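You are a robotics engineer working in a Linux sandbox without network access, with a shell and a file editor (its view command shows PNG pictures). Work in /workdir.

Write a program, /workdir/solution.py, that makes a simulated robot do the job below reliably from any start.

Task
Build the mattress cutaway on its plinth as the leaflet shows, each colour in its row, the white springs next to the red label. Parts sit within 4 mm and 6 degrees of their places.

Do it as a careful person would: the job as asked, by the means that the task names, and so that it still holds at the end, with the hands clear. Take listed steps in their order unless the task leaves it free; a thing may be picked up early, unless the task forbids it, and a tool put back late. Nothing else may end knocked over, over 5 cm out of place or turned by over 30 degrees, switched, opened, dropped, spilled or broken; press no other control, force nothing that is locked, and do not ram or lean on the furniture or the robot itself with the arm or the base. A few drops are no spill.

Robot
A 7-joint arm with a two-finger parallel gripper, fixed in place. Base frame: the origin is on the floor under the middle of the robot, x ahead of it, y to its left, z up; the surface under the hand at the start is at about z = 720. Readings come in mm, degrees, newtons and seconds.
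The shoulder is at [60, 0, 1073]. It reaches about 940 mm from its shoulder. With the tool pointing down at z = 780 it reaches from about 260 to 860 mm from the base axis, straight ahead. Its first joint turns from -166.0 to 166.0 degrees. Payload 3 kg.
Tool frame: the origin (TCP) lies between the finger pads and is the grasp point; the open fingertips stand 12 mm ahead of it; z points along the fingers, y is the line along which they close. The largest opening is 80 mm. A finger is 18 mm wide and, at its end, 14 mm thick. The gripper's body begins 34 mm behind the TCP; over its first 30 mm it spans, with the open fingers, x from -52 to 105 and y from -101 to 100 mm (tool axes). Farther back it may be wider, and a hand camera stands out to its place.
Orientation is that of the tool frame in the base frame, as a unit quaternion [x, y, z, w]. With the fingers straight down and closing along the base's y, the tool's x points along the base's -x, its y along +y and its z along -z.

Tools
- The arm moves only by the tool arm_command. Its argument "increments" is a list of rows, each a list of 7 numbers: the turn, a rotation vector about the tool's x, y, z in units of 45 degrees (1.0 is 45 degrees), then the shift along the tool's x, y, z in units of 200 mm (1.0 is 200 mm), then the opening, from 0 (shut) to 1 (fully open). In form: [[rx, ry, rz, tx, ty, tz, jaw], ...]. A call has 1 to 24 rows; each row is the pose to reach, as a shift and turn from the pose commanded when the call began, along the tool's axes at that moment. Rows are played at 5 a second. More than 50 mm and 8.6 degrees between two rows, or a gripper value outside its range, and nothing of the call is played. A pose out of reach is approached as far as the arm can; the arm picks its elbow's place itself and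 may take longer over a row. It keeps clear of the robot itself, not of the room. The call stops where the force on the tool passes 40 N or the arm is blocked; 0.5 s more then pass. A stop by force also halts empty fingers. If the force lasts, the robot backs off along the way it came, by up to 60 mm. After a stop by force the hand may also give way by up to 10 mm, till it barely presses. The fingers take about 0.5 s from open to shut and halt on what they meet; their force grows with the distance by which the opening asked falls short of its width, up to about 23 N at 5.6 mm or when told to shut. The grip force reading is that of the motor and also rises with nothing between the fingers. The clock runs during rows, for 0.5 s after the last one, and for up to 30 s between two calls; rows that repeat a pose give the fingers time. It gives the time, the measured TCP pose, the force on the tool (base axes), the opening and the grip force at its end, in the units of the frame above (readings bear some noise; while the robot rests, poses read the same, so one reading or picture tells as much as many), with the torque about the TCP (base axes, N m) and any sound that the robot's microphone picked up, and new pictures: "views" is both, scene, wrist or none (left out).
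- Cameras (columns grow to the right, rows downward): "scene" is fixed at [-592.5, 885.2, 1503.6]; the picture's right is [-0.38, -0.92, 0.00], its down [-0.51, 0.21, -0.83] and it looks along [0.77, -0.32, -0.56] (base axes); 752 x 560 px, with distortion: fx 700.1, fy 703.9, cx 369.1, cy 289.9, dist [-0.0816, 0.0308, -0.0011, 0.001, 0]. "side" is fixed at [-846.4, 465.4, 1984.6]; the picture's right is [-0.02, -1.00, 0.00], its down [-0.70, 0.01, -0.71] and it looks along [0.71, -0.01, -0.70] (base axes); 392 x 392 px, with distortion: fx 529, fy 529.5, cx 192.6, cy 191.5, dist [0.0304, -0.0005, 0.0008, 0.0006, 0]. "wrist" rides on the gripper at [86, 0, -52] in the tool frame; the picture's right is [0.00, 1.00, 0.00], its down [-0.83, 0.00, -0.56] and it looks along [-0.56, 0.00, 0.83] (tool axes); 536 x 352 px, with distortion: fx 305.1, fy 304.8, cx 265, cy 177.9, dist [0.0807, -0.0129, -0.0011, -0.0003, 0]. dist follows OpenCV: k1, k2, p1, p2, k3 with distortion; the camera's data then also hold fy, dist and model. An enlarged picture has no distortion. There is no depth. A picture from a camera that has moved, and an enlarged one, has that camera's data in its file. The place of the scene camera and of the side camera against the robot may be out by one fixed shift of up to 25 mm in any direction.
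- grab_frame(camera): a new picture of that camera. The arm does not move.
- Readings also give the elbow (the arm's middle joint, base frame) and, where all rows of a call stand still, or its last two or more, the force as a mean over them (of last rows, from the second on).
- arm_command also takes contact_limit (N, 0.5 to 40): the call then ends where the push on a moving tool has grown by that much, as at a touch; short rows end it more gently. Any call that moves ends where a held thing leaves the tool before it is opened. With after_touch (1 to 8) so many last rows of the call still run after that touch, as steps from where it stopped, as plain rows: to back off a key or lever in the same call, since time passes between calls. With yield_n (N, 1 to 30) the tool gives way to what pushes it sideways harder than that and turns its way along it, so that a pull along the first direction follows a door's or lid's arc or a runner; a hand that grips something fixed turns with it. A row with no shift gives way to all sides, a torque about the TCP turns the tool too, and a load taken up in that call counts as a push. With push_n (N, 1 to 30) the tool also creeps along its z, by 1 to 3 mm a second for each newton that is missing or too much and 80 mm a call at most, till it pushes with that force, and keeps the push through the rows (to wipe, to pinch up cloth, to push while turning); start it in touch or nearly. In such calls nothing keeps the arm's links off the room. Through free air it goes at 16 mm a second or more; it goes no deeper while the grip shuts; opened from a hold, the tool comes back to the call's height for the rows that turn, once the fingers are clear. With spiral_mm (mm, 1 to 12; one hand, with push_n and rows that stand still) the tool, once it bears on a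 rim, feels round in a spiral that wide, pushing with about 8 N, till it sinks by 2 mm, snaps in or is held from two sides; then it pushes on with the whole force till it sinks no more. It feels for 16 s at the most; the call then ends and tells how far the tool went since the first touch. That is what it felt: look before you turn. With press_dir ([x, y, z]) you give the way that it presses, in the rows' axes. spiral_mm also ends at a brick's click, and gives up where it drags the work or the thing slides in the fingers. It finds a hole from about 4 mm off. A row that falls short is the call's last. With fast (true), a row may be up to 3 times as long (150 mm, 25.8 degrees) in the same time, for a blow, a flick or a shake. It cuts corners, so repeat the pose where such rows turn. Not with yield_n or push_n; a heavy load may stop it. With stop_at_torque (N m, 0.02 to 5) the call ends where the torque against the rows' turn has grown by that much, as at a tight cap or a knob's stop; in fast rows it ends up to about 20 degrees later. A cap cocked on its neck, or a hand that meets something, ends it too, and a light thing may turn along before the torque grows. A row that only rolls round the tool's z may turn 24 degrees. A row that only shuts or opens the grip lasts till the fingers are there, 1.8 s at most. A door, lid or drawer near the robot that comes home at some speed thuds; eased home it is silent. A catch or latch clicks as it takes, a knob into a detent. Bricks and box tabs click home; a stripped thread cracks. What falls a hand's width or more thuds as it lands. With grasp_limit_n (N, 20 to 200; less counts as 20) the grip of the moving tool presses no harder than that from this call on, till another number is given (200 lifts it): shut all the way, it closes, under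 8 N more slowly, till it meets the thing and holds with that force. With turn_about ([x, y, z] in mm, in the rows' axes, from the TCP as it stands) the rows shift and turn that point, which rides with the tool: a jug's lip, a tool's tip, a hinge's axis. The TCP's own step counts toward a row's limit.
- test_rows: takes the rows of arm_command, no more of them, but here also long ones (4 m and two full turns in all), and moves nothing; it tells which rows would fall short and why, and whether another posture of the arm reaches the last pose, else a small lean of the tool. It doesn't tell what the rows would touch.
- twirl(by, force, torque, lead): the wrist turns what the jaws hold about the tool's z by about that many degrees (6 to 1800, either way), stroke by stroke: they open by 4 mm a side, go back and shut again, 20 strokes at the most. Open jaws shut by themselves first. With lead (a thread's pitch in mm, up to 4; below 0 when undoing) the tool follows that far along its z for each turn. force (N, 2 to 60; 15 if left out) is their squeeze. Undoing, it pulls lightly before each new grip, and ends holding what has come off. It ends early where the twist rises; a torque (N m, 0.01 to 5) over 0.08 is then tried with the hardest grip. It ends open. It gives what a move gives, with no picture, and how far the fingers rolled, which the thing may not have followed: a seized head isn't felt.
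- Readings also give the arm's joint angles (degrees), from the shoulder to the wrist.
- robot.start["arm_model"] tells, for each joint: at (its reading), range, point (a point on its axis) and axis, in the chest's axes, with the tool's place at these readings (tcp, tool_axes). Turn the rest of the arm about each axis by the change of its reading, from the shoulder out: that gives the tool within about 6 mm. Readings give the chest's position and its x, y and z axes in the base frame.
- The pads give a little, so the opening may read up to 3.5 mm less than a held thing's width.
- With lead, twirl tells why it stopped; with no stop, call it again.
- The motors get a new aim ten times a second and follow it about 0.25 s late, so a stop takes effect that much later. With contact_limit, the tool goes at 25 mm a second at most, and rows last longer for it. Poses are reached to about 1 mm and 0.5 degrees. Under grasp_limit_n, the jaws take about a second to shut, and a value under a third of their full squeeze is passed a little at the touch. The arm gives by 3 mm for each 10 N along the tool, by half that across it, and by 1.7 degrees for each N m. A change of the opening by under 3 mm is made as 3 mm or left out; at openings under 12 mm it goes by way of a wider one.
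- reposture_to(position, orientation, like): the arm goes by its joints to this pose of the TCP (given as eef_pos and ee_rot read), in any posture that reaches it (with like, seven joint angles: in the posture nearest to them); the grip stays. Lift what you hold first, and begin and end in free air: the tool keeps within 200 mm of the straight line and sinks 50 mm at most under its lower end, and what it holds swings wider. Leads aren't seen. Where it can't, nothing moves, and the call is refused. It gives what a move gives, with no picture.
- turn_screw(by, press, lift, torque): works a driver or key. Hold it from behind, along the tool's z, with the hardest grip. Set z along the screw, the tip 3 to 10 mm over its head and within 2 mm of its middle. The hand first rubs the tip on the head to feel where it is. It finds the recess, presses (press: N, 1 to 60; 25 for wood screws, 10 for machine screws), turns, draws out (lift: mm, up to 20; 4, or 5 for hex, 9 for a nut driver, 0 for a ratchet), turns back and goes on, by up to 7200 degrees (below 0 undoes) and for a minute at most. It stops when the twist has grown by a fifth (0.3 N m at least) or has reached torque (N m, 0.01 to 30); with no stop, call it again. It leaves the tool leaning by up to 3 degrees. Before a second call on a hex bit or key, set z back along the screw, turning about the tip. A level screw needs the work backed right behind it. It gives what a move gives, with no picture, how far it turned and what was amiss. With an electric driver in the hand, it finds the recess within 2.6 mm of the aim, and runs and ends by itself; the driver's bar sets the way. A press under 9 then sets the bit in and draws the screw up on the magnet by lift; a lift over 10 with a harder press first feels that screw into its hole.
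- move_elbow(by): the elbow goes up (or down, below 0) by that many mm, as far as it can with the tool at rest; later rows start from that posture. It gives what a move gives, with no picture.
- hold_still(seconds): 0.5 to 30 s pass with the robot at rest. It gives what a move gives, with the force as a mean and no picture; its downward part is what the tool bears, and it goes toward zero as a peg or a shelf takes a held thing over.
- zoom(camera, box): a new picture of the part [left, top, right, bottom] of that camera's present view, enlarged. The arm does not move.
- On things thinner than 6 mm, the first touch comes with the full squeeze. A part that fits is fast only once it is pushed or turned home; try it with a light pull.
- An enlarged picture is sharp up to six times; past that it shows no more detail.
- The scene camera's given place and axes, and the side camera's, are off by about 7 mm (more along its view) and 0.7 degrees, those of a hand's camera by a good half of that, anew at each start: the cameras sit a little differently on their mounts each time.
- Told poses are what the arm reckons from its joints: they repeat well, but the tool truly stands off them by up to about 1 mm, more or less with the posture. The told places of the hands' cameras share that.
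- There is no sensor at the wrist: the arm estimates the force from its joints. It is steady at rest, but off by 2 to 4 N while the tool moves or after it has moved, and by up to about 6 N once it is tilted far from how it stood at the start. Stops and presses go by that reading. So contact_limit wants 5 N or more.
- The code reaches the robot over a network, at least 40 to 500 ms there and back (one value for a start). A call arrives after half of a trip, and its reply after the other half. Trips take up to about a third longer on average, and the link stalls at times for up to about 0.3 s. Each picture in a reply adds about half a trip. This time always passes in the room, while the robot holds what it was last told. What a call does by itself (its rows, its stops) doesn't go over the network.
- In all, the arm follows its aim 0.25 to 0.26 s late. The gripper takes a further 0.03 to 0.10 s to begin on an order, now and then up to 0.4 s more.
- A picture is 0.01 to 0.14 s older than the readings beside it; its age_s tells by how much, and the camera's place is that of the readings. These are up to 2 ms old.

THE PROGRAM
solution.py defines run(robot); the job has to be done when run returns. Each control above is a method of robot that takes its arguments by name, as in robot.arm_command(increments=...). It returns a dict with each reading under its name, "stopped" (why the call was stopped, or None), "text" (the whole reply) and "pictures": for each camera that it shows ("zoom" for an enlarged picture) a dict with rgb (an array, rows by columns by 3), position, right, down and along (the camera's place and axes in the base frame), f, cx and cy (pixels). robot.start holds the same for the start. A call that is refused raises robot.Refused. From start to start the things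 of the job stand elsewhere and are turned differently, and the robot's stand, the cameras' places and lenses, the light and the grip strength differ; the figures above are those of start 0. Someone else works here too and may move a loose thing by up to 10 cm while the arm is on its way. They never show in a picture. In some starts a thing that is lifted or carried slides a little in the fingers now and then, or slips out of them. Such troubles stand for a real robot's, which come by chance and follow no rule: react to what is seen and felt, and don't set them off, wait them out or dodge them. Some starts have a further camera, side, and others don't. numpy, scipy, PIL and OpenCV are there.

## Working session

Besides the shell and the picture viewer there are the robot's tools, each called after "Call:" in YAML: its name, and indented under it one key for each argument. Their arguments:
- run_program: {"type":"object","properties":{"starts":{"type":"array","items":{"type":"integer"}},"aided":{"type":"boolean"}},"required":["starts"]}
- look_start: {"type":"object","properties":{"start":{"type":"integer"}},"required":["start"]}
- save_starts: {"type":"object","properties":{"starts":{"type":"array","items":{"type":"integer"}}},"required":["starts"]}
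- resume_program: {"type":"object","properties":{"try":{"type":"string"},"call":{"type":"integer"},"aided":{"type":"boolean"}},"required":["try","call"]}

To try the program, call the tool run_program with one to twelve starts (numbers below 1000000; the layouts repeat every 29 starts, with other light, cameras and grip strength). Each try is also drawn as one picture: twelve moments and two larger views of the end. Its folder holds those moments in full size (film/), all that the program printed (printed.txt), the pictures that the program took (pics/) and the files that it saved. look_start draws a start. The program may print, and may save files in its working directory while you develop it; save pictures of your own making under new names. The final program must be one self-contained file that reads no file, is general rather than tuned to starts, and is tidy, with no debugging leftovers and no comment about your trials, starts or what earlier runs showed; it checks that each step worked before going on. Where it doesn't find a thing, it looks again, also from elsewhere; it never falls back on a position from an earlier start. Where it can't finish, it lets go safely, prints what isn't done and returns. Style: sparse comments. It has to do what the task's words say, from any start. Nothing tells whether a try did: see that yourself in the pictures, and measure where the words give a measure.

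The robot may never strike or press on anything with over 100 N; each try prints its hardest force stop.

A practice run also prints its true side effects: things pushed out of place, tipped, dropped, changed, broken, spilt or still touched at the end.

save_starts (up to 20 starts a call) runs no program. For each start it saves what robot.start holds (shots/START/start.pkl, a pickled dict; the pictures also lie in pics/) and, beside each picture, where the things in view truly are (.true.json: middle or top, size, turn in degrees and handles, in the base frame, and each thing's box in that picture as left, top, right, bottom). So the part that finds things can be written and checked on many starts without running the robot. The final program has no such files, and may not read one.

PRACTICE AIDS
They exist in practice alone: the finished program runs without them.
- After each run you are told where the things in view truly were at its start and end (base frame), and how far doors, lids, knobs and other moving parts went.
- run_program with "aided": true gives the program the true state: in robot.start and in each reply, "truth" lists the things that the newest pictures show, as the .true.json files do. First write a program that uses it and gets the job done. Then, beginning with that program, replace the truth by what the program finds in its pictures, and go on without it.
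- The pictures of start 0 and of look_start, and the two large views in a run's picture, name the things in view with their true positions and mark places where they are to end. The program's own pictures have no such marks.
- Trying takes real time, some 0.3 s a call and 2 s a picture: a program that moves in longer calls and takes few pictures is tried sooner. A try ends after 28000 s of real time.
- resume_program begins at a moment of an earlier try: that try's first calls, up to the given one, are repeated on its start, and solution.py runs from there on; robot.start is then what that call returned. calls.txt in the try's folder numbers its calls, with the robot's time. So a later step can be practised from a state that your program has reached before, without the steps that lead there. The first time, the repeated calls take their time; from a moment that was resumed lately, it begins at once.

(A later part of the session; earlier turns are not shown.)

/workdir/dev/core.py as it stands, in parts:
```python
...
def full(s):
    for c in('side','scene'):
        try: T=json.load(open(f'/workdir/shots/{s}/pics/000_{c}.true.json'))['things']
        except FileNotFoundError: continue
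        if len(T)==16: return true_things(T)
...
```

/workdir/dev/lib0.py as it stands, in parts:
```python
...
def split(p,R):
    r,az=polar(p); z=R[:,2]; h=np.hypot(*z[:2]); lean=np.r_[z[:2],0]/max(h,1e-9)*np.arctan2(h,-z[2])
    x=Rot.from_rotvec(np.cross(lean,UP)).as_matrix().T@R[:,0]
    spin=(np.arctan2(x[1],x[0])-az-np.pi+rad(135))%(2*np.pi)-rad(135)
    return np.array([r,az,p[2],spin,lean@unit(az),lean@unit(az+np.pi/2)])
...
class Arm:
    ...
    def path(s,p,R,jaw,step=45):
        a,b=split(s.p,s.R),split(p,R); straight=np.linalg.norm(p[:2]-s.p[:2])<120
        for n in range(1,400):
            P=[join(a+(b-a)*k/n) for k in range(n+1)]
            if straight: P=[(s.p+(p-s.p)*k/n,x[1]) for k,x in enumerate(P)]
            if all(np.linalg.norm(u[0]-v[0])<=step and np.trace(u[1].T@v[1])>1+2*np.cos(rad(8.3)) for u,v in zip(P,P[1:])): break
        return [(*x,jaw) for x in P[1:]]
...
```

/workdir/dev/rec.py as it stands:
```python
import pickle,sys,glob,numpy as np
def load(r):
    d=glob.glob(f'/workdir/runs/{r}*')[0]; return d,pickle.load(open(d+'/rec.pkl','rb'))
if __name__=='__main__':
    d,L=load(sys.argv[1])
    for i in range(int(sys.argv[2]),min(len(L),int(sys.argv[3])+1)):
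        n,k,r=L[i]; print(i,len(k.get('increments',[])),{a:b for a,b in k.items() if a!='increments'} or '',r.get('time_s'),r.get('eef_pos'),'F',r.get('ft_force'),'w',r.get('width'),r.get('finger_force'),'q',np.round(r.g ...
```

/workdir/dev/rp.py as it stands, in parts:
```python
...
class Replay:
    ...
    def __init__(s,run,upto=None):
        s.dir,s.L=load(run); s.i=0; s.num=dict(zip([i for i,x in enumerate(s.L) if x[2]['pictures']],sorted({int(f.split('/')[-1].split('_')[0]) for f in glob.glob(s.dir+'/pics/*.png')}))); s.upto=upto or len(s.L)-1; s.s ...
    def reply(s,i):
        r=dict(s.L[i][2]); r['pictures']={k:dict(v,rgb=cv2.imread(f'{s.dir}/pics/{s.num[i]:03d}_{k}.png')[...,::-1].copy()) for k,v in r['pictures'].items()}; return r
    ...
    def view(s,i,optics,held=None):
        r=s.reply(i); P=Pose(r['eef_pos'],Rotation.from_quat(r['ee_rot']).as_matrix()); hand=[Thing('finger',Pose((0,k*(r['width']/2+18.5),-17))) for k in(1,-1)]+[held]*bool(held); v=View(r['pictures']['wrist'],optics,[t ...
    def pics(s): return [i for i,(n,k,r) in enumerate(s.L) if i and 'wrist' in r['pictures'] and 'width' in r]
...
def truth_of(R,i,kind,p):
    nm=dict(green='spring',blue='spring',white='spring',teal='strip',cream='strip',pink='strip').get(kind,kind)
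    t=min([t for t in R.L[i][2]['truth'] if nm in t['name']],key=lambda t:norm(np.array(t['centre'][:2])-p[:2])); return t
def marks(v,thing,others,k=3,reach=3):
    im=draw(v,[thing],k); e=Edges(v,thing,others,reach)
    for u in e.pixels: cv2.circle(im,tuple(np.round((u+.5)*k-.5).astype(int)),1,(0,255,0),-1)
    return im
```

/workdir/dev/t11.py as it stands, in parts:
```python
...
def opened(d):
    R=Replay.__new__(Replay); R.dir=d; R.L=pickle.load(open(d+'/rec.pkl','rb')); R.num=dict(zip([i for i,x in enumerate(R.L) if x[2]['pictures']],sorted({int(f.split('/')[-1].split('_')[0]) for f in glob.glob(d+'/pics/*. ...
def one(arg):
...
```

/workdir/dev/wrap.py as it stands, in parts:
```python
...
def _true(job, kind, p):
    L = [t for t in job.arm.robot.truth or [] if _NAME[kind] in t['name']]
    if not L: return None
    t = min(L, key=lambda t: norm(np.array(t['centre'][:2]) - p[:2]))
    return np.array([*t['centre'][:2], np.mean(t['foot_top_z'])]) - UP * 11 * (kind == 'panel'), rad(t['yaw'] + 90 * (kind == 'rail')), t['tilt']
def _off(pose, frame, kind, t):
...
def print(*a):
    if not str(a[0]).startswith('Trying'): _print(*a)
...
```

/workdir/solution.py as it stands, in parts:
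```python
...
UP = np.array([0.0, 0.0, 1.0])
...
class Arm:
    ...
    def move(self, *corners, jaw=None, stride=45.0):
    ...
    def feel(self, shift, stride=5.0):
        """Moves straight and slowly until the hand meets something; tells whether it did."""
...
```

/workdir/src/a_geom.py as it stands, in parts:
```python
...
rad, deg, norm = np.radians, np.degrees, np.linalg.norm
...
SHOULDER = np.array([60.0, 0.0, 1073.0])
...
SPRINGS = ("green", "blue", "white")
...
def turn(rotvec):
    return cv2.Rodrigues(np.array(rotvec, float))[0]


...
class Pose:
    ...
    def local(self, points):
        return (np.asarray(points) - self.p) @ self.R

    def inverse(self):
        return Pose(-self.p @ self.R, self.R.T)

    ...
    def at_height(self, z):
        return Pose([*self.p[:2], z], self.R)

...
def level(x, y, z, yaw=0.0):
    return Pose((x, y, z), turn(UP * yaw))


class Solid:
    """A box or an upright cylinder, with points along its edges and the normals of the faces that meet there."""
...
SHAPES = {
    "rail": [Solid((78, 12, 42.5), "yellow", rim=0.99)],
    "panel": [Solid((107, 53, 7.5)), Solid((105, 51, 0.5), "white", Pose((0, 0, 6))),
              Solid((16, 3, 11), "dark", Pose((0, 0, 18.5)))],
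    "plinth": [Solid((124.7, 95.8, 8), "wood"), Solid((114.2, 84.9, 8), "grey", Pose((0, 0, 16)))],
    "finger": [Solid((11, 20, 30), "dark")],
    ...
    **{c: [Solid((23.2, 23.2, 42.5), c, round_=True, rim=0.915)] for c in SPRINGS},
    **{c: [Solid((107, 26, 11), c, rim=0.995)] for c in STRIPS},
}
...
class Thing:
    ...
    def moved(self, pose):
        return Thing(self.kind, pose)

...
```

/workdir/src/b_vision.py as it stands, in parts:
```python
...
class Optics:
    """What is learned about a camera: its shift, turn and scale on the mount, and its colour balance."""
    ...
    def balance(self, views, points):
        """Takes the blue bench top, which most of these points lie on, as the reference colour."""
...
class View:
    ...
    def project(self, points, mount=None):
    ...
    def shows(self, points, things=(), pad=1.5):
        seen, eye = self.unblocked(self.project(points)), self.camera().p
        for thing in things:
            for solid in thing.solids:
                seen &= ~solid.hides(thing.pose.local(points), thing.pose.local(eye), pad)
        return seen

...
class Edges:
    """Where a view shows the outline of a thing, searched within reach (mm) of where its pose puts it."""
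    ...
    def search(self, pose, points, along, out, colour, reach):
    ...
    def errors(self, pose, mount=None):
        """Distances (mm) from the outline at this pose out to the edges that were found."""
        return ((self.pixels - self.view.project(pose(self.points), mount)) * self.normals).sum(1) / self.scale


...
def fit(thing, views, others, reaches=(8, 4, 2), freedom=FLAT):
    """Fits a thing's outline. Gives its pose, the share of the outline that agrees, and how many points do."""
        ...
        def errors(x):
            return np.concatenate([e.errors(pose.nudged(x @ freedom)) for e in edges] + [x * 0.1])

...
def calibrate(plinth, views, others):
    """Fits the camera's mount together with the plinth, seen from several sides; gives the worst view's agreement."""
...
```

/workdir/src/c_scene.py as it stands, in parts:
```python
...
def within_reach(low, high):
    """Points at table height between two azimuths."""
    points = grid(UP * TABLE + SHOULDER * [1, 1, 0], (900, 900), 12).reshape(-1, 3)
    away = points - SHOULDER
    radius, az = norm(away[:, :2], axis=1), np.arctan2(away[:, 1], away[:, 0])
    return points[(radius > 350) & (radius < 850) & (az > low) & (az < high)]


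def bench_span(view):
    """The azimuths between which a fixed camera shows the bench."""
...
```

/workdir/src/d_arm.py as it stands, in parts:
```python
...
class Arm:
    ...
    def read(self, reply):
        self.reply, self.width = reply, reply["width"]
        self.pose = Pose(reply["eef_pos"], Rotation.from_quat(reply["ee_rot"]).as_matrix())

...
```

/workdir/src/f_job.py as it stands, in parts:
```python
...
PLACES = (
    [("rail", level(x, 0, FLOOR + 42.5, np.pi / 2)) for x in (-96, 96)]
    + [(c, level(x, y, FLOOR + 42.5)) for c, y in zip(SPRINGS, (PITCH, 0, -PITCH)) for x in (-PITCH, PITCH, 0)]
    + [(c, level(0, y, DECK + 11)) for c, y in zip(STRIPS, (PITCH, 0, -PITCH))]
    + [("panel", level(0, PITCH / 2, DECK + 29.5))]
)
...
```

```bash
cd /workdir; for s in 105 108; do echo == $s; grep -E "^pick|put|insp" runs/016_start$s/dev.txt | sed -e 's/ w .* st / st /; s/ str.*//; s/tip.*//; s/ y0.0 t0//; s/  */ /g' | tr '\n' ' ' | sed 's/pick/\npick/g' | tail -12 | cut -c1-190; done; echo; echo panels; for d in runs/016_*; do grep -E "pick.*panel|put.*panel|insp.* 14 " $d/dev.txt | sed -e 's/ w .* st / st /; s/ str.*//; s/tip.*//; s/  */ /g; s/c[0-9]* //' | tr '\n' ' ' | cut -c1-330; echo; done
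```

```text
== 105
pick c214 t471 blue err [0.7 1.3 0. ] st [44. 0. -0.]  put c220 blue inhand [ 0. -1. -1.] t1 gap [0.2]   insp c224 6 seen [-0.7 0.1] TRUE [-0.2 1.7 0. ]  
pick c232 t512 blue err [-0.1 1.1 0. ] st [-17. 29. -9.]  put c239 blue aside inhand [-3. 0. -0.] t0 gap [-0.3]  
pick c246 t544 blue err [0.8 0.6 0. ] st [48. 0. 0.]  put c250 blue inhand [ 0. -1. 0.] t1 gap [0.2]   insp c257 7 seen [1. 0.3] TRUE [0. 3.2 0. ] UNPLACED [5] 
pick c264 t588 blue err [-1.3 -0.4 0. ] st [81. -0. -0.]  put c270 blue inhand [ 0. 0. -0.] t0 gap [-0.2]   insp c274 7 seen [ 0.7 -0.1] TRUE [0. 3.2 0. ]  
pick c281 t623 white err [1.1 0.1 0. ] st [47. 0. -0.]  put c285 white inhand [1. 1. 0.] t0 gap [0.1]   insp c289 8 seen [ 0.3 -2.5] TRUE [-0.6 0.4 0. ]  
pick c294 t658 white err [0.7 0.5 0. ] st [49. -0. -0.]  put c298 white inhand [ 0. -1. -0.] t0 gap [-0.3]   insp c302 9 seen [0.2 0.7] TRUE [-0.7 1.6 0. ]  
pick c307 t691 white err [0.4 1.4 0. ] st [-4. 0. -0.]  put c312 white inhand [-1. -2. -1.] t1 gap [-0.5]   insp c316 10 seen [ 0.3 -1.3] TRUE [-1.5 0.2 0. ]  
pick c322 t725 teal err [ 1.1 -1.7 0. ] y0.1 t0 st [115. 0. -0.]  put c328 teal inhand [-1. -1. -0.] t1 gap [-1.2]   insp c341 11 seen [-1.3 -0. ] TRUE [-0.4 0.4 0. ] y-1.0 t0   insp c346 11
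pick c351 t786 cream err [-0.7 -2.2 0. ] y-0.2 t0 st [104. 0. 0.]  put c359 cream inhand [-0. 1. 2.] t0 gap [-0.4]   insp c365 12 seen [-0.3 -2.2] TRUE [-0. 0. 0.] y-1.0 t0  
pick c370 t826 pink err [ 0.1 -1.5 0. ] y0.4 t0 st [106. 0. 0.]  put c374 pink inhand [0. 1. 0.] t0 gap [-0.3]   insp c380 13 seen [ 0.1 -2. ] TRUE [-0.5 -0.1 0. ]  
pick c386 t864 panel err [2.7 0.3 0. ] y0.5 t0 st [-6. 10. -1.]  put c391 panel inhand [-5. -0. -1.] t0 gap [-0.6]   insp c397 14 seen - TRUE [-2.7 0.6 0. ] y-1.0 t0 UNPLACED [14] 
pick c404 t904 panel err [2.6 1.4 0. ] y0.2 t0 st [48. -0. 0.]  put c409 panel inhand [ 2. 0. -1.] t0 gap [0.0]   insp c413 14 seen [ 0.6 -1.9] TRUE [3.6 0.5 0. ] y-1.0 t0  
== 108
pick c90 t230 green err [ 0.7 -0.6 0. ] st [57. 5. 8.]  put c94 green inhand [ 0. -0. 0.] t0 gap [0.3]   insp c98 4 seen [ 0.3 -0.7] TRUE [ 0.4 -0.4 0. ]  
pick c103 t263 blue err [0.6 0.1 0. ] st [41. 0. -0.]  put c107 blue inhand [-0. 1. 3.] t0 gap [2.4]   insp c111 5 seen [-2.2 -1.3] TRUE [-2.9 -1.1 0. ]  
pick c117 t296 blue err [ 0.6 -0.1 0. ] st [50. 0. 0.]  put c121 blue inhand [-0. -0. 0.] t0 gap [-0.3]   insp c125 6 seen [1.2 0.2] TRUE [ 1.6 -0.7 0. ]  
pick c130 t329 blue err [ 0.9 -0.5 0. ] st [46. 0. 0.]  put c158 blue aside inhand [1. 0. 3.] t0 gap [3.7]  
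pick c165 t393 blue err [ 0.6 -0. 0. ] st [44. 0. -0.]  put c170 blue inhand [-0. 0. -0.] t0 gap [-0.1]   insp c174 7 seen [ 0.5 -0.6] TRUE [ 0.8 -1.1 0. ]  
pick c179 t426 white err [ 0.1 -0.3 0. ] st [46. -0. -0.]  put c186 white inhand [ 0. -1. -0.] t0 gap [0.1]   insp c190 8 seen [0.1 1.9] TRUE [0.2 1.8 0. ]  
pick c195 t464 white err [ 0.1 -0.8 0. ] st [47. 0. -0.]  put c201 white inhand [0. 0. 0.] t0 gap [-0.5]   insp c205 9 seen [1.8 2.1] TRUE [2.3 0.5 0. ]  
pick c210 t499 white err [-0. -0.7 0. ] st [19. -0. 0.]  put c214 white inhand [ 0. -1. -0.] t0 gap [-0.4]   insp c218 10 seen [ 0.5 -0. ] TRUE [ 0.4 -0.7 0. ]  
pick c223 t531 teal err [-0.8 -1. 0. ] y-0.5 t0 st [129. -0. 0.]  put c227 teal inhand [ 1. -0. 2.] t0 gap [2.5]   insp c231 11 seen [0.1 0.3] TRUE [0.5 0.6 0. ]  
pick c255 t600 cream err [-0.7 -0.1 0. ] y-0.3 t0 st [112. 0. -0.]  put c262 cream inhand [ 1. -0. 1.] t0 gap [-0.0]   insp c266 12 seen [0.5 0.2] TRUE [ 1. -0.2 0. ]  
pick c271 t631 pink err [-0.5 -0.2 0. ] y-0.0 t0 st [116. 0. 0.]  put c276 pink inhand [1. 0. 1.] t0 gap [-0.1]   insp c280 13 seen [0.2 0.5] TRUE [ 0.4 -0.7 0. ]  
pick c285 t662 panel err [ 2.6 -0.5 0. ] y0.5 t0 st [101. 0. 0.]  put c293 panel inhand [ 0. -0. 1.] t0 gap [-0.4]   insp c297 14 seen [-0.3 -1. ] TRUE [ 0.1 -0.7 0. ]  

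panels
pick t672 panel err [-2.9 0.7 0. ] y-0.3 t0 st [46. 0. 0.]  put panel inhand [ 2. 0. -1.] t0 gap [-0.6]   insp 14 seen - TRUE [-1.4 0.2 0. ] y1.0 t0 UNPLACED [14] pick t716 panel err [2.6 0.2 0. ] y0.6 t0 st [-11. -0. 0.]  put panel inhand [-2. 1. -0.] t0 gap [0.0]   insp 14 seen [ 0.8 -0.7] TRUE [2.2 0.2 0. ] y0.0 t0  

pick t541 panel err [1.3 0.7 0. ] y0.1 t0 st [108. -0. -0.]  put panel inhand [-1. -0. -2.] t0 gap [0.4]   insp 14 seen [ 1.3 -1.3] TRUE [ 2. -1.3 0. ] y0.0 t0  

pick t606 panel err [-0.9 0.5 0. ] y0.2 t0 st [102. -0. -0.]  put panel inhand [ 0. -0. -1.] t0 gap [-0.4]   insp 14 seen [ 1.4 -0.2] TRUE [0.9 0.2 0. ] y0.0 t0  

pick t641 panel err [-2.3 -0.3 0. ] y0.3 t0 st [-4. 30. -2.]  put panel inhand [-0. -0. -0.] t0 gap [-0.2]   insp 14 seen [-1.8 -0.3] TRUE [-0.3 0.6 0. ] y0.0 t0  

pick t577 panel err [-1.3 0.8 0. ] y0.8 t0 st [113. 0. -0.]  put panel inhand [ 1. 0. -0.] t0 gap [-0.2]   insp 14 seen [-1.7 0. ] TRUE [-2.7 -0. 0. ] y0.0 t0  

pick t864 panel err [2.7 0.3 0. ] y0.5 t0 st [-6. 10. -1.]  put panel inhand [-5. -0. -1.] t0 gap [-0.6]   insp 14 seen - TRUE [-2.7 0.6 0. ] y-1.0 t0 UNPLACED [14] pick t904 panel err [2.6 1.4 0. ] y0.2 t0 st [48. -0. 0.]  put panel inhand [ 2. 0. -1.] t0 gap [0.0]   insp 14 seen [ 0.6 -1.9] TRUE [3.6 0.5 0. ] y-1.0 t0  

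pick t650 panel err [-2.3 1.2 0. ] y-0.6 t0 st [52. 0. 0.]  put panel inhand [2. 0. 1.] t0 gap [-0.3]   insp 14 seen [-1.5 -1.4] TRUE [-1.8 -1.1 0. ] y1.0 t0  

pick t533 panel err [1.5 0.6 0. ] y0.4 t0 st [110. 0. -0.]  put panel inhand [-2. 0. -1.] t0 gap [-0.0]   insp 14 seen [-0. -0.7] TRUE [-2.1 -0.8 0. ] y0.0 t0  

pick t662 panel err [ 2.6 -0.5 0. ] y0.5 t0 st [101. 0. 0.]  put panel inhand [ 0. -0. 1.] t0 gap [-0.4]   insp 14 seen [-0.3 -1. ] TRUE [ 0.1 -0.7 0. ] y0.0 t0  

pick t570 panel err [-2.3 0.1 0. ] y-0.2 t0 st [-8. 30. -4.]  put panel inhand [ 3. -0. -1.] t0 gap [0.3]   insp 14 seen - TRUE [2.4 0.1 0. ] y0.0 t0 UNPLACED [14] pick t612 panel err [-1.7 -0.2 0. ] y-0.1 t0 st [87. -0. 0.]  put panel inhand [-2. -1. -0.] t0 gap [-0.0]   insp 14 seen [-0.4 -0.4] TRUE [-3.3 -0.3 0. ] y0.0 t0  

pick t568 panel err [-3.4 0.3 0. ] y0.1 t0 st [79. -0. -0.]  put panel inhand [ 3. -0. 1.] t0 gap [0.5]   insp 14 seen - TRUE [1.7 0.6 0. ] y0.0 t0 UNPLACED [14] pick t607 panel err [ 2.4 -0.3 0. ] y0.2 t0 st [95. -0. 0.]  put panel inhand [2. 0. 0.] t0 gap [0.0]   insp 14 seen [0.7 0.2] TRUE [ 0.1 -0.6 0. ] y0.0 t0  
```

```bash
cd /workdir/dev; cat >> rp.py <<'E'
import re,os
def opened(run):
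    d=glob.glob(f'/workdir/runs/{run}')[0]; R=Replay.__new__(Replay); R.dir=d; R.L=pickle.load(open(d+'/rec.pkl','rb')); R.num=dict(zip([i for i,x in enumerate(R.L) if x[2]['pictures']],sorted({int(f.split('/')[-1].split('_')[0]) for f in glob.glob(d+'/pics/*.png')})))
    R.dev=open(d+'/dev.txt').read().split('\n'); R.s=int(d.split('start')[1]); return R
def optics_of(R):
    f=R.dir+'/optics.pkl'
    if not os.path.exists(f):
        T=full(R.s%29) or full(R.s%29+29); o=Optics(); V=[R.view(i,o) for i in R.pics()[:16]]; n=sum(abs(v.tool.p[2]-1173)<6 and abs(norm((v.tool.p-SHOULDER)[:2])-560)<6 for v in V[:8])
        o.balance(V[:n],within_reach(*bench_span(View(R.reply(0)['pictures']['scene'],Optics())))); pl=Thing('plinth',T[0].pose)
        calibrate(pl,V[n:n+8]+[v for v in V[:n] if v.shows(pl.pose.p[None])[0]],T[1:]); pickle.dump((o.mount,o.gain,pl.pose.p,pl.pose.R),open(f,'wb'))
    o=Optics(); o.mount,o.gain,p,Rm=pickle.load(open(f,'rb')); return o,Thing('plinth',Pose(p,Rm))
def true_thing(R,i,kind,p):
    t=truth_of(R,i,kind,p); z=t['foot_top_z'][0]+SHAPES[kind][0].half[2]
    return Thing(kind,level(*t['centre'][:2],z,rad(t['yaw']+90*(kind=='rail'))))
def pic_before(R,c): return max(i for i in R.pics() if i<=c)
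E
cat > t9.py <<'E'
from rp import *
ims=[]
for run in('016_start110','016_start108','016_start109'):
    R=opened(run); o,pl=optics_of(R)
    for pat in ('pick c(\d+) .*panel','insp c(\d+) 14'):
        c=[int(m[1]) for l in R.dev if (m:=re.search(pat,l))][0 if 'pick' in pat else -1]; i=pic_before(R,c); v=R.view(i,o)
        t=true_thing(R,i,'panel',v.tool.p); im=marks(v,t,[],3,5); u=(v.project(t.pose.p[None])[0]*3).astype(int)
        ims.append(cv2.copyMakeBorder(im,500,500,500,500,0)[u[1]+500-430:u[1]+500+430,u[0]+500-280:u[0]+500+280])
sheet(ims[:3],3,'a.png')
E
python3 t9.py 2>&1 | grep -v Warn
```

```text
  for pat in ('pick c(\d+) .*panel','insp c(\d+) 14'):
  for pat in ('pick c(\d+) .*panel','insp c(\d+) 14'):
```

View /workdir/dev/a.png

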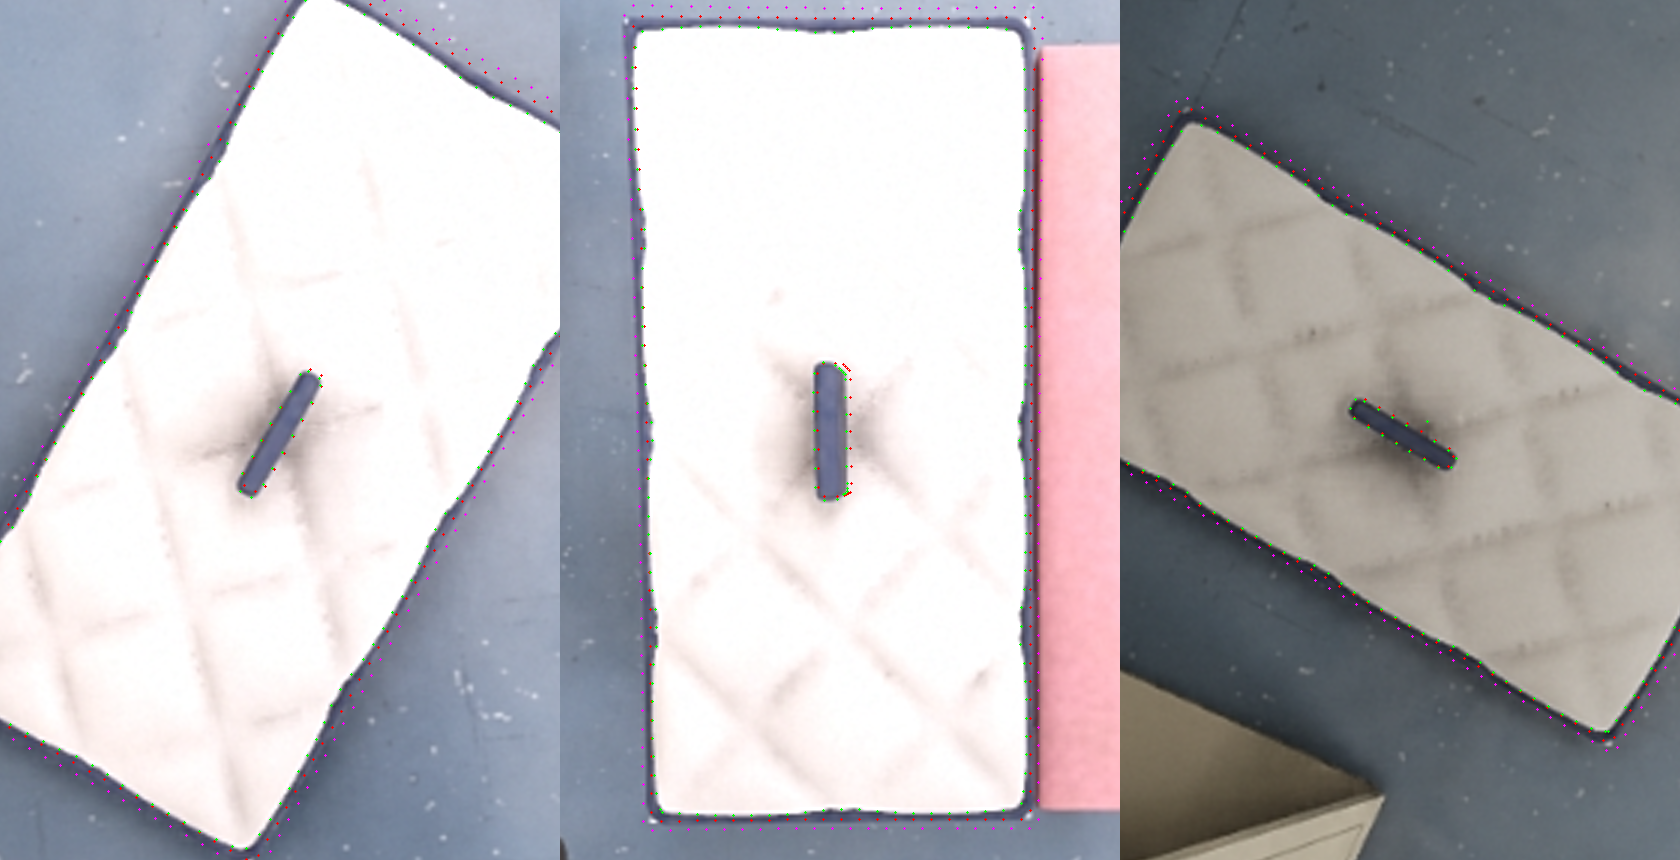

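```bash
cd /workdir/dev; cat > t12.py <<'E'
from rp import *
import collections
S=collections.defaultdict(list); E=collections.defaultdict(list)
for d in sorted(glob.glob('/workdir/runs/016_*')):
    R=opened(os.path.basename(d)); o,pl=optics_of(R)
    if R.s==117: continue
    for l in R.dev:
        m=re.search(r'pick c(\d+) t\d+ (\w+)',l); n=re.search(r'insp c(\d+) (\d+)',l)
        if m: c,kind,what=int(m[1]),m[2],'pick'; p=np.array(R.L[c][2]['eef_pos'])
        elif n: c,kind,what=int(n[1]),PLACES[int(n[2])][0],'insp'; p=(pl.pose.at_height(0)*PLACES[int(n[2])][1]).p
        else: continue
        i=pic_before(R,c); v=R.view(i,o)
        try: t=true_thing(R,i,kind,p)
        except ValueError: continue
        if norm((t.pose.p-p)[:2])>70 or (what=='insp' and kind in SPRINGS): continue
        e=Edges(v,t,[],5); r=e.errors(t.pose); P=e.points; key=(kind if kind not in SPRINGS else 'spring',what)
        def both(sel,ax):
            a,b=sel&(P[:,ax]>0),sel&(P[:,ax]<0)
            return (np.median(r[a])+np.median(r[b]))/2 if a.sum()>1 and b.sum()>1 else np.nan
        if kind in SPRINGS: S[key].append([np.mean(r[np.abs(r)<3]),0,0,0])
        elif kind=='panel':
            top=P[:,2]<7; mx=np.abs(P[top]).max(0)
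            S[key].append([both(top&(np.abs(P[:,0])>mx[0]-.1),0),both(top&(np.abs(P[:,1])>mx[1]-.1),1),both(~top&(np.abs(P[:,0])>np.abs(P[~top,0]).max()-.1),0),both(~top&(np.abs(P[:,0])<13),1)])
        else: S[key].append([both(np.abs(P[:,0])>t.half[0]*.985,0),both(np.abs(P[:,1])>t.half[1]*.985,1),0,0])
        pose,share,cnt=fit(t.moved(t.pose+np.r_[np.random.normal(0,1.5,2),0]),[v],[]); E[key].append([*t.pose.local(pose.p)[:2],share])
for k,v in sorted(S.items()): print(k,len(v),'size',np.nanmedian(v,0),'sd',np.nanstd(v,0)[:2],'| err rms',np.sqrt(np.mean(np.array(E[k])[:,:2]**2,0)),'min share %.2f'%np.min(np.array(E[k])[:,2]))
E
OMP_NUM_THREADS=1 python3 t12.py 2>&1 | grep -v -i warn
```

```text
('cream', 'insp') 11 size [-0.46 -0.12  0.    0.  ] sd [0.09 0.08] | err rms [0.59 0.47] min share 1.00
('cream', 'pick') 11 size [-0.44 -0.18  0.    0.  ] sd [0.18 0.11] | err rms [0.61 0.81] min share 0.99
('panel', 'insp') 15 size [-2.12 -1.09 -0.07 -0.14] sd [0.11 0.13] | err rms [1.46 0.75] min share 0.58
('panel', 'pick') 15 size [-2.06 -1.03  0.5  -0.01] sd [0.11 0.1 ] | err rms [2.19 0.64] min share 0.60
('pink', 'insp') 11 size [-0.6  -0.36  0.    0.  ] sd [0.09 0.16] | err rms [0.66 0.64] min share 0.97
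('pink', 'pick') 11 size [-0.57 -0.27  0.    0.  ] sd [0.13 0.09] | err rms [0.6  0.86] min share 1.00
('rail', 'insp') 22 size [-0.68 -0.72  0.    0.  ] sd [0.38 0.18] | err rms [0.57 0.77] min share 0.70
('rail', 'pick') 24 size [-0.11  0.06  0.    0.  ] sd [0.08 0.08] | err rms [0.69 0.78] min share 0.73
('spring', 'pick') 103 size [0.11 0.   0.   0.  ] sd [0.11 0.  ] | err rms [0.7 0.7] min share 0.97
('teal', 'insp') 13 size [-0.64 -0.53  0.    0.  ] sd [0.16 0.09] | err rms [0.98 1.05] min share 0.79
('teal', 'pick') 12 size [-0.65 -0.39  0.    0.  ] sd [0.19 0.09] | err rms [0.83 0.81] min share 0.90
```

```bash
cd /workdir; sed -i 's/Solid((105, 51, 0.5), "white"/Solid((102.9, 50, 0.5), "white"/; s/Solid((107, 26, 11), c, rim=0.995)/Solid((107, 26, 11), c, rim=0.99)/' src/a_geom.py; cd dev; OMP_NUM_THREADS=1 python3 t12.py 2>&1 | grep panel; cat > t13.py <<'E'
from rp import *
rows=[]; ims=[]
for d in sorted(glob.glob('/workdir/runs/016_*')):
    R=opened(os.path.basename(d)); o,pl=optics_of(R); P=R.pics(); last=None
    for l in R.dev:
        m=re.search(r'pick c(\d+) t\d+ (\w+).* st \[(.*?)\]',l)
        if not m: continue
        c,kind,st=int(m[1]),m[2],np.array(m[3].split(),float)
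        if kind not in SPRINGS+('rail',) or np.abs(st[1:]).max()>1: continue
        i=min(i for i in P if i>c); v=R.view(i,o)
        if R.L[i][2]['width']>60: continue
        hold=Pose((0,0,42.5-(10 if kind=='rail' else 8)),turn([0,np.pi,0])).inverse(); t=Thing(kind,v.tool*hold)
        if kind=='rail': t.solids=[Solid((78,R.L[i][2]['width']/2+.5,42.5),'yellow')]
        try: tt=truth_of(R,i,kind,t.pose.p)
        except ValueError: continue
        true=(np.array([*tt['centre'][:2],np.mean(tt['foot_top_z'])])-t.pose.p)@v.tool.R
        if norm(true)>12: continue
        F=np.zeros((4,6)); F[:3,:3]=v.tool.R.T; F[3,3:]=v.tool.R[:,1]*.01
        t.moved=lambda pose,t=t:(lambda q:(setattr(q,'solids',t.solids),q)[1])(Thing(t.kind,pose))
        pose,share,cnt=fit(t,[v],[],(6,3,2),F); got=(pose.p-t.pose.p)@v.tool.R; pitch=deg(Rotation.from_matrix(pose.R@t.pose.R.T).as_rotvec()@v.tool.R[:,1])
        rows.append((R.s,i,kind,true,got,pitch,share))
for kind in('rail',SPRINGS):
    Q=[r for r in rows if r[2] in kind]; d=np.array([np.r_[r[4]-r[3],r[5]] for r in Q]); print(kind,len(Q),'mean',d.mean(0),'sd',d.std(0),'share',np.percentile([r[6] for r in Q],[0,10,50]))
    for s in sorted({r[0] for r in Q}):
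        g=np.array([np.r_[r[4],r[5]] for r in Q if r[0]==s]); print('  ',s,'got mean',g.mean(0),'sd',g.std(0))
for r in rows:
    if r[3][2]>1.8 or r[4][2]>2.5: print(r)
E
OMP_NUM_THREADS=1 python3 t13.py 2>&1 | grep -v -i warn | cut -c1-170
```

```text
('panel', 'insp') 15 size [-0.22 -0.13 -0.07 -0.14] sd [0.11 0.13] | err rms [0.57 0.75] min share 0.99
('panel', 'pick') 15 size [-0.13 -0.07  0.5  -0.01] sd [0.1  0.11] | err rms [0.7  0.62] min share 0.98
rail 18 mean [-1.77  0.19  5.9   0.17] sd [1.21 0.68 1.13 0.58] share [1. 1. 1.]
   100 got mean [-2.18 -0.43  5.99 -0.06] sd [0.28 0.04 0.59 0.  ]
   101 got mean [-2.26  0.23  6.09 -0.05] sd [0. 0. 0. 0.]
   102 got mean [-3.   -0.42  9.    0.2 ] sd [0. 0. 0. 0.]
   103 got mean [ 0.14  0.69  5.47 -0.35] sd [0.05 0.1  1.04 0.03]
   104 got mean [-0.81 -0.64  6.52 -0.01] sd [0. 0. 0. 0.]
   105 got mean [-2.76 -0.06  8.41  0.74] sd [1.   0.13 1.68 0.33]
   106 got mean [-0.21 -0.46  5.95  0.22] sd [0.58 0.22 0.58 0.03]
   107 got mean [-2.49  0.93  7.03  0.01] sd [0. 0. 0. 0.]
   108 got mean [-3.08  0.34  7.49  0.79] sd [0.74 0.28 0.73 0.08]
   109 got mean [-2.11  0.04  8.75  0.99] sd [0. 0. 0. 0.]
   110 got mean [ 0.23  0.5   4.96 -1.39] sd [0. 0. 0. 0.]
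   117 got mean [-1.34  0.04  6.07 -0.1 ] sd [0. 0. 0. 0.]
('green', 'blue', 'white') 100 mean [ 0.07  0.03  1.6  -1.73] sd [0.99 0.68 3.06 2.  ] share [0.8  0.88 0.98]
   100 got mean [ 0.53 -0.07  1.52 -1.85] sd [0.38 0.22 1.17 1.23]
   101 got mean [ 0.53 -0.07 -0.11 -1.14] sd [0.71 0.37 3.08 1.75]
   102 got mean [-0.01  0.15  0.71 -1.01] sd [0.36 0.45 0.54 0.51]
   103 got mean [-0.21 -0.13  2.56 -2.43] sd [0.77 0.34 1.27 1.72]
   104 got mean [-0.   -0.27  1.6  -1.87] sd [0.45 0.55 1.16 0.85]
   105 got mean [-1.12  0.3   1.18 -1.5 ] sd [0.71 0.56 0.99 1.21]
   106 got mean [-0.84 -0.24  3.27 -1.98] sd [0.73 0.43 1.09 0.91]
   107 got mean [ 0.58  0.15  1.06 -1.64] sd [0.75 0.52 3.09 3.1 ]
   108 got mean [-0.38  0.37  2.58 -1.8 ] sd [0.4  0.33 1.72 0.94]
   109 got mean [ 0.03  0.01  1.26 -2.01] sd [0.61 0.46 1.11 1.86]
   110 got mean [ 0.76 -0.19 -0.58 -1.39] sd [2.34 0.96 8.08 4.23]
   117 got mean [ 0.04  0.15  1.21 -2.01] sd [0.72 0.47 1.05 1.69]
(100, 40, 'rail', array([-0.29, -0.33,  1.  ]), array([-2.46, -0.39,  6.58]), np.float64(-0.06264471126927582), np.float64(1.0))
(100, 55, 'rail', array([ 0.11, -0.45,  0.4 ]), array([-1.9 , -0.46,  5.4 ]), np.float64(-0.06715547423387938), np.float64(1.0))
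(100, 206, 'white', array([ 0.34, -0.6 , -0.22]), array([ 0.9 , -0.47,  4.22]), np.float64(-4.794158270592277), np.float64(0.9545454545454546))
(101, 37, 'rail', array([-0.38,  0.15,  0.5 ]), array([-2.26,  0.23,  6.09]), np.float64(-0.05076659427983427), np.float64(1.0))
(102, 37, 'rail', array([0.72, 1.33, 0.71]), array([-3.  , -0.42,  9.  ]), np.float64(0.2013528207140671), np.float64(1.0))
(103, 39, 'rail', array([0.02, 0.13, 2.3 ]), array([0.19, 0.59, 6.5 ]), np.float64(-0.37792437110633514), np.float64(1.0))
(103, 52, 'rail', array([-0.1 ,  0.13,  0.1 ]), array([0.08, 0.8 , 4.43]), np.float64(-0.3179412770521399), np.float64(1.0))
(103, 79, 'green', array([ 0.18, -0.48, -0.7 ]), array([ 1.73, -0.21,  4.09]), np.float64(-6.947621810695375), np.float64(0.8809523809523809))
(103, 107, 'blue', array([-0.4 , -0.58, -0.37]), array([-0.95, -0.22,  2.69]), np.float64(-1.7089979217909175), np.float64(1.0))
(103, 149, 'blue', array([-0.09,  0.22, -0.63]), array([-0.38, -0.19,  2.6 ]), np.float64(-1.8035848381527189), np.float64(0.95))
(103, 180, 'white', array([-0.18, -0.04,  0.8 ]), array([-0.58, -0.7 ,  2.72]), np.float64(-1.9174352913560815), np.float64(0.975))
(103, 194, 'white', array([-0.61, -0.38, -0.08]), array([-0.82, -0.4 ,  5.1 ]), np.float64(-3.233540470372381), np.float64(0.8048780487804879))
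(104, 40, 'rail', array([0.97, 0.09, 0.3 ]), array([-0.81, -0.64,  6.52]), np.float64(-0.007513026519585638), np.float64(1.0))
(104, 126, 'blue', array([-0.41,  0.45, -0.41]), array([-0.02,  0.48,  4.11]), np.float64(-3.4230098350473948), np.float64(0.926829268292683))
(105, 38, 'rail', array([ 0.92, -0.53,  5.4 ]), array([-1.9 , -0.18, 10.78]), np.float64(0.636252672444312), np.float64(1.0))
(105, 77, 'rail', array([ 1.  , -0.99, -0.  ]), array([-2.21,  0.12,  7.14]), np.float64(0.3877647952351562), np.float64(1.0))
(105, 114, 'rail', array([-1.19, -0.78,  0.2 ]), array([-4.16, -0.12,  7.3 ]), np.float64(1.1824289492316786), np.float64(1.0))
(105, 248, 'blue', array([-0.77, -1.08, -1.35]), array([-1.43, -0.01,  3.05]), np.float64(-3.84906584378238), np.float64(0.9))
(106, 40, 'rail', array([ 0.56, -0.43, -0.  ]), array([ 0.37, -0.67,  5.38]), np.float64(0.24998109594202114), np.float64(1.0))
(106, 57, 'rail', array([-0.84,  0.1 ,  0.8 ]), array([-0.79, -0.24,  6.53]), np.float64(0.19987930800834364), np.float64(1.0))
(106, 89, 'green', array([-0.74,  0.2 ,  0.7 ]), array([-1.4 , -0.29,  2.68]), np.float64(-1.3032735627263843), np.float64(1.0))
(106, 102, 'green', array([-0.94,  0.69,  1.9 ]), array([-0.88, -0.92,  5.85]), np.float64(-3.7197308490304275), np.float64(0.975609756097561))
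(106, 116, 'blue', array([-0.55,  0.16, -0.16]), array([-0.29,  0.62,  4.12]), np.float64(-3.2719374956520473), np.float64(0.825))
(106, 129, 'blue', array([-1.37,  0.38, -0.05]), array([-1.84, -0.6 ,  2.67]), np.float64(-1.6965696092537295), np.float64(0.975609756097561))
(106, 158, 'white', array([-0.07, -0.31,  0.78]), array([-0.11, -0.01,  3.01]), np.float64(-1.583286704192293), np.float64(1.0))
(106, 173, 'white', array([-0.93, -0.23,  0.37]), array([-1.31, -0.54,  2.59]), np.float64(-0.963350097485496), np.float64(0.975609756097561))
(106, 191, 'white', array([ 0.69, -0.08,  0.34]), array([ 0.46, -0.09,  2.82]), np.float64(-1.6382954865569637), np.float64(1.0))
(107, 37, 'rail', array([-0.01,  0.24,  1.2 ]), array([-2.49,  0.93,  7.03]), np.float64(0.006553321721119027), np.float64(1.0))
(107, 79, 'green', array([ 0.09,  0.51, -0.6 ]), array([2.09, 0.82, 4.46]), np.float64(-7.77422627210993), np.float64(0.9772727272727273))
(107, 125, 'blue', array([ 0.48, -0.61, -1.15]), array([ 0.83, -0.88,  3.19]), np.float64(-4.252844428400679), np.float64(0.926829268292683))
(108, 38, 'rail', array([-0.73, -0.12,  0.  ]), array([-3.82,  0.06,  6.76]), np.float64(0.7110176805046475), np.float64(1.0))
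(108, 52, 'rail', array([-0.19,  0.37,  1.  ]), array([-2.34,  0.63,  8.22]), np.float64(0.8675836005016334), np.float64(1.0))
(108, 105, 'blue', array([-0.62,  0.53,  3.  ]), array([-0.84,  1.27,  3.62]), np.float64(-0.7715341010841238), np.float64(0.975))
(108, 132, 'blue', array([0.16, 0.39, 3.1 ]), array([-1.03,  0.39,  5.77]), np.float64(-2.0275073053470125), np.float64(0.8780487804878049))
(108, 167, 'blue', array([ 0.1 ,  0.08, -0.01]), array([-0.71,  0.1 ,  5.1 ]), np.float64(-4.080180577492411), np.float64(0.8837209302325582))
(109, 38, 'rail', array([-0.48, -0.33,  1.7 ]), array([-2.11,  0.04,  8.75]), np.float64(0.9874165555859962), np.float64(1.0))
(109, 157, 'white', array([-0.69,  0.32, -1.09]), array([0.98, 0.43, 3.82]), np.float64(-6.444682415188772), np.float64(0.8837209302325582))
(110, 40, 'rail', array([ 0.67, -0.87,  0.81]), array([0.23, 0.5 , 4.96]), np.float64(-1.390295947615706), np.float64(1.0))
(110, 91, 'green', array([ 0.51, -0.14, -0.5 ]), array([ 1.8 , -0.51,  4.72]), np.float64(-7.377582504510839), np.float64(0.9761904761904762))
(110, 136, 'blue', array([-0.25, -0.27, -1.1 ]), array([ 0.13, -1.1 ,  3.41]), np.float64(-4.411284359711426), np.float64(0.925))
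(117, 38, 'rail', array([ 0.36, -0.26,  0.9 ]), array([-1.34,  0.04,  6.07]), np.float64(-0.10059906277756259), np.float64(1.0))
(117, 192, 'white', array([-0.17,  0.62,  0.11]), array([ 1.78, -0.13,  3.45]), np.float64(-5.905843921355441), np.float64(0.85))
```

```bash
cd /workdir; grep -E "pick.*green" runs/016_start103/dev.txt | head -1; python3 dev/rec.py 016_start103 62 67 | cut -c1-120; python3 - <<'E'
import sys; sys.path.insert(0,'dev')
from rec import load
d,L=load('016_start103'); print(L[67][2]['text'].split('\n')[-1])
E
cat src/[a-y]_*.py > solution.py; cat >> solution.py <<'E'

def run(robot):
    arm = Arm(robot); arm.jaw = 33.4
    def say(t): print(t, np.round(arm.pose.p[2],1), arm.reply['ft_force'][2], (arm.reply['stopped'] or '')[10:70])
    top = arm.aim.at_height(845)
    for stride, more in ((5, 0), (5, 1.5), (5, 3), (3, 0), (3, 1), (1.6, 0), (1.6, .5)):
        arm.feel(-UP * (arm.pose.p[2] - 812), stride); say(stride)
        arm.move(top + UP * more)
E
```

```text
pick c63 t169 green err [-0.2 -0.1  0. ] y0.0 t0 w 45.2 38.2 st [46.  0. -0.] str 451 el 1302
62 7 {'contact_limit': 6.0} 167.9 [114.4, 531.5, 796.7] F [0.9, -0.4, -0.6] w 64.0 0.0 q [46, 33, 35, 127, -38, 30, -19]
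63 1  169.2 [114.3, 531.5, 796.8] F [0.9, -0.5, -0.7] w 45.2 38.2 q [46, 33, 35, 127, -38, 30, -19] 
64 20  174.4 [419.2, 491.0, 913.3] F [0.9, 0.0, -0.1] w 45.2 37.5 q [18, 27, 38, 113, -22, 47, -55] 
65 1 {'views': 'wrist'} 175.5 [419.3, 490.9, 913.6] F [0.9, 0.1, -0.2] w 45.2 37.9 q [18, 27, 38, 113, -22, 47, -55] 
66 17 {'contact_limit': 6.0} 179.9 [419.7, 490.9, 832.2] F [-0.8, 0.9, -0.4] w 45.2 38.5 q [23, 36, 32, 113, -29, 40, -5
67 9 {'contact_limit': 6.0} 182.8 [419.5, 490.5, 819.1] F [0.7, -0.3, -0.5] w 45.2 38.1 q [23, 37, 31, 113, -30, 38, -50
stopped in row 9: the force on the tool passed its limit at 40 N (the readings are from after the stop); the commanded pose is now the measured one
```

Call:
resume_program:
  try: "016_start103"
  call: 66

```text
start 103: the program ran to its end; ended at 212 s after 14 calls; force stops 2, the hardest at 40 N; side effects: cutaway spring7 is still touched; picture: runs/017_start103/film.png
truly, at the start (base frame, mm): sample plinth middle [417.0, 414.0, 736.0], turned -47.0 degrees; pocket spring middle [224.0, 633.0, 762.0], turned -58.0 degrees; pocket spring middle [48.0, 650.0, 762.0], turned -130.0 degrees; pocket spring middle [375.0, 614.0, 762.0], turned 45.0 degrees; pocket spring middle [194.0, 477.0, 762.0], turned -50.0 degrees; pocket spring middle [262.0, 849.0, 762.0], turned 63.0 degrees; pocket spring middle [263.0, 561.0, 762.0], turned -17.0 degrees; pocket spring middle [282.0, 695.0, 762.0], turned -63.0 degrees; pocket spring middle [114.0, 531.0, 762.0], turned 93.0 degrees; pocket spring middle [140.0, 736.0, 762.0], turned -142.0 degrees; foam edge rail middle [658.0, 74.0, 762.0], turned -45.0 degrees; foam edge rail middle [745.0, 69.0, 762.0], turned -65.0 degrees; foam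 strip middle [580.0, 209.0, 731.0], turned -40.0 degrees; foam strip middle [685.0, 300.0, 731.0], turned -35.0 degrees; foam strip middle [506.0, 143.0, 731.0], turned -51.0 degrees; quilted top panel middle [783.0, 430.0, 738.0], turned 117.0 degrees
truly, at the end (base frame, mm): sample plinth middle [417.0, 414.0, 736.0], turned -47.0 degrees; pocket spring middle [224.0, 633.0, 762.0], turned -58.0 degrees; pocket spring middle [48.0, 650.0, 762.0], turned -130.0 degrees; pocket spring middle [375.0, 614.0, 762.0], turned 45.0 degrees; pocket spring middle [194.0, 477.0, 762.0], turned -50.0 degrees; pocket spring middle [262.0, 849.0, 762.0], turned 63.0 degrees; pocket spring middle [263.0, 561.0, 762.0], turned -17.0 degrees; pocket spring middle [282.0, 695.0, 762.0], turned -63.0 degrees; pocket spring middle [420.0, 490.0, 811.0], turned 87.0 degrees; pocket spring middle [140.0, 736.0, 762.0], turned -142.0 degrees; foam edge rail middle [483.0, 345.0, 784.0], turned -47.0 degrees; foam edge rail middle [352.0, 485.0, 784.0], turned -47.0 degrees; foam strip middle [580.0, 209.0, 731.0], turned -40.0 degrees; foam strip middle [685.0, 300.0, 731.0], turned -35.0 degrees; foam strip middle [506.0, 143.0, 731.0], turned -51.0 degrees; quilted top panel middle [783.0, 430.0, 738.0], turned 117.0 degrees
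5 818.8 -0.2  row 5: the force on the tool changed by as much as was aske
5 818.9 0.6  row 7: the force on the tool changed by as much as was aske
5 818.9 -0.8  row 7: the force on the tool passed its limit at 40 N (the 
3 818.7 1.1  row 13: the force on the tool changed by as much as was ask
3 819.0 1.3  row 12: the force on the tool changed by as much as was ask
1.6 818.8 -0.4  row 20: the force on the tool changed by as much as was ask
1.6 818.9 -1.6  row 20: the force on the tool changed by as much as was ask
```

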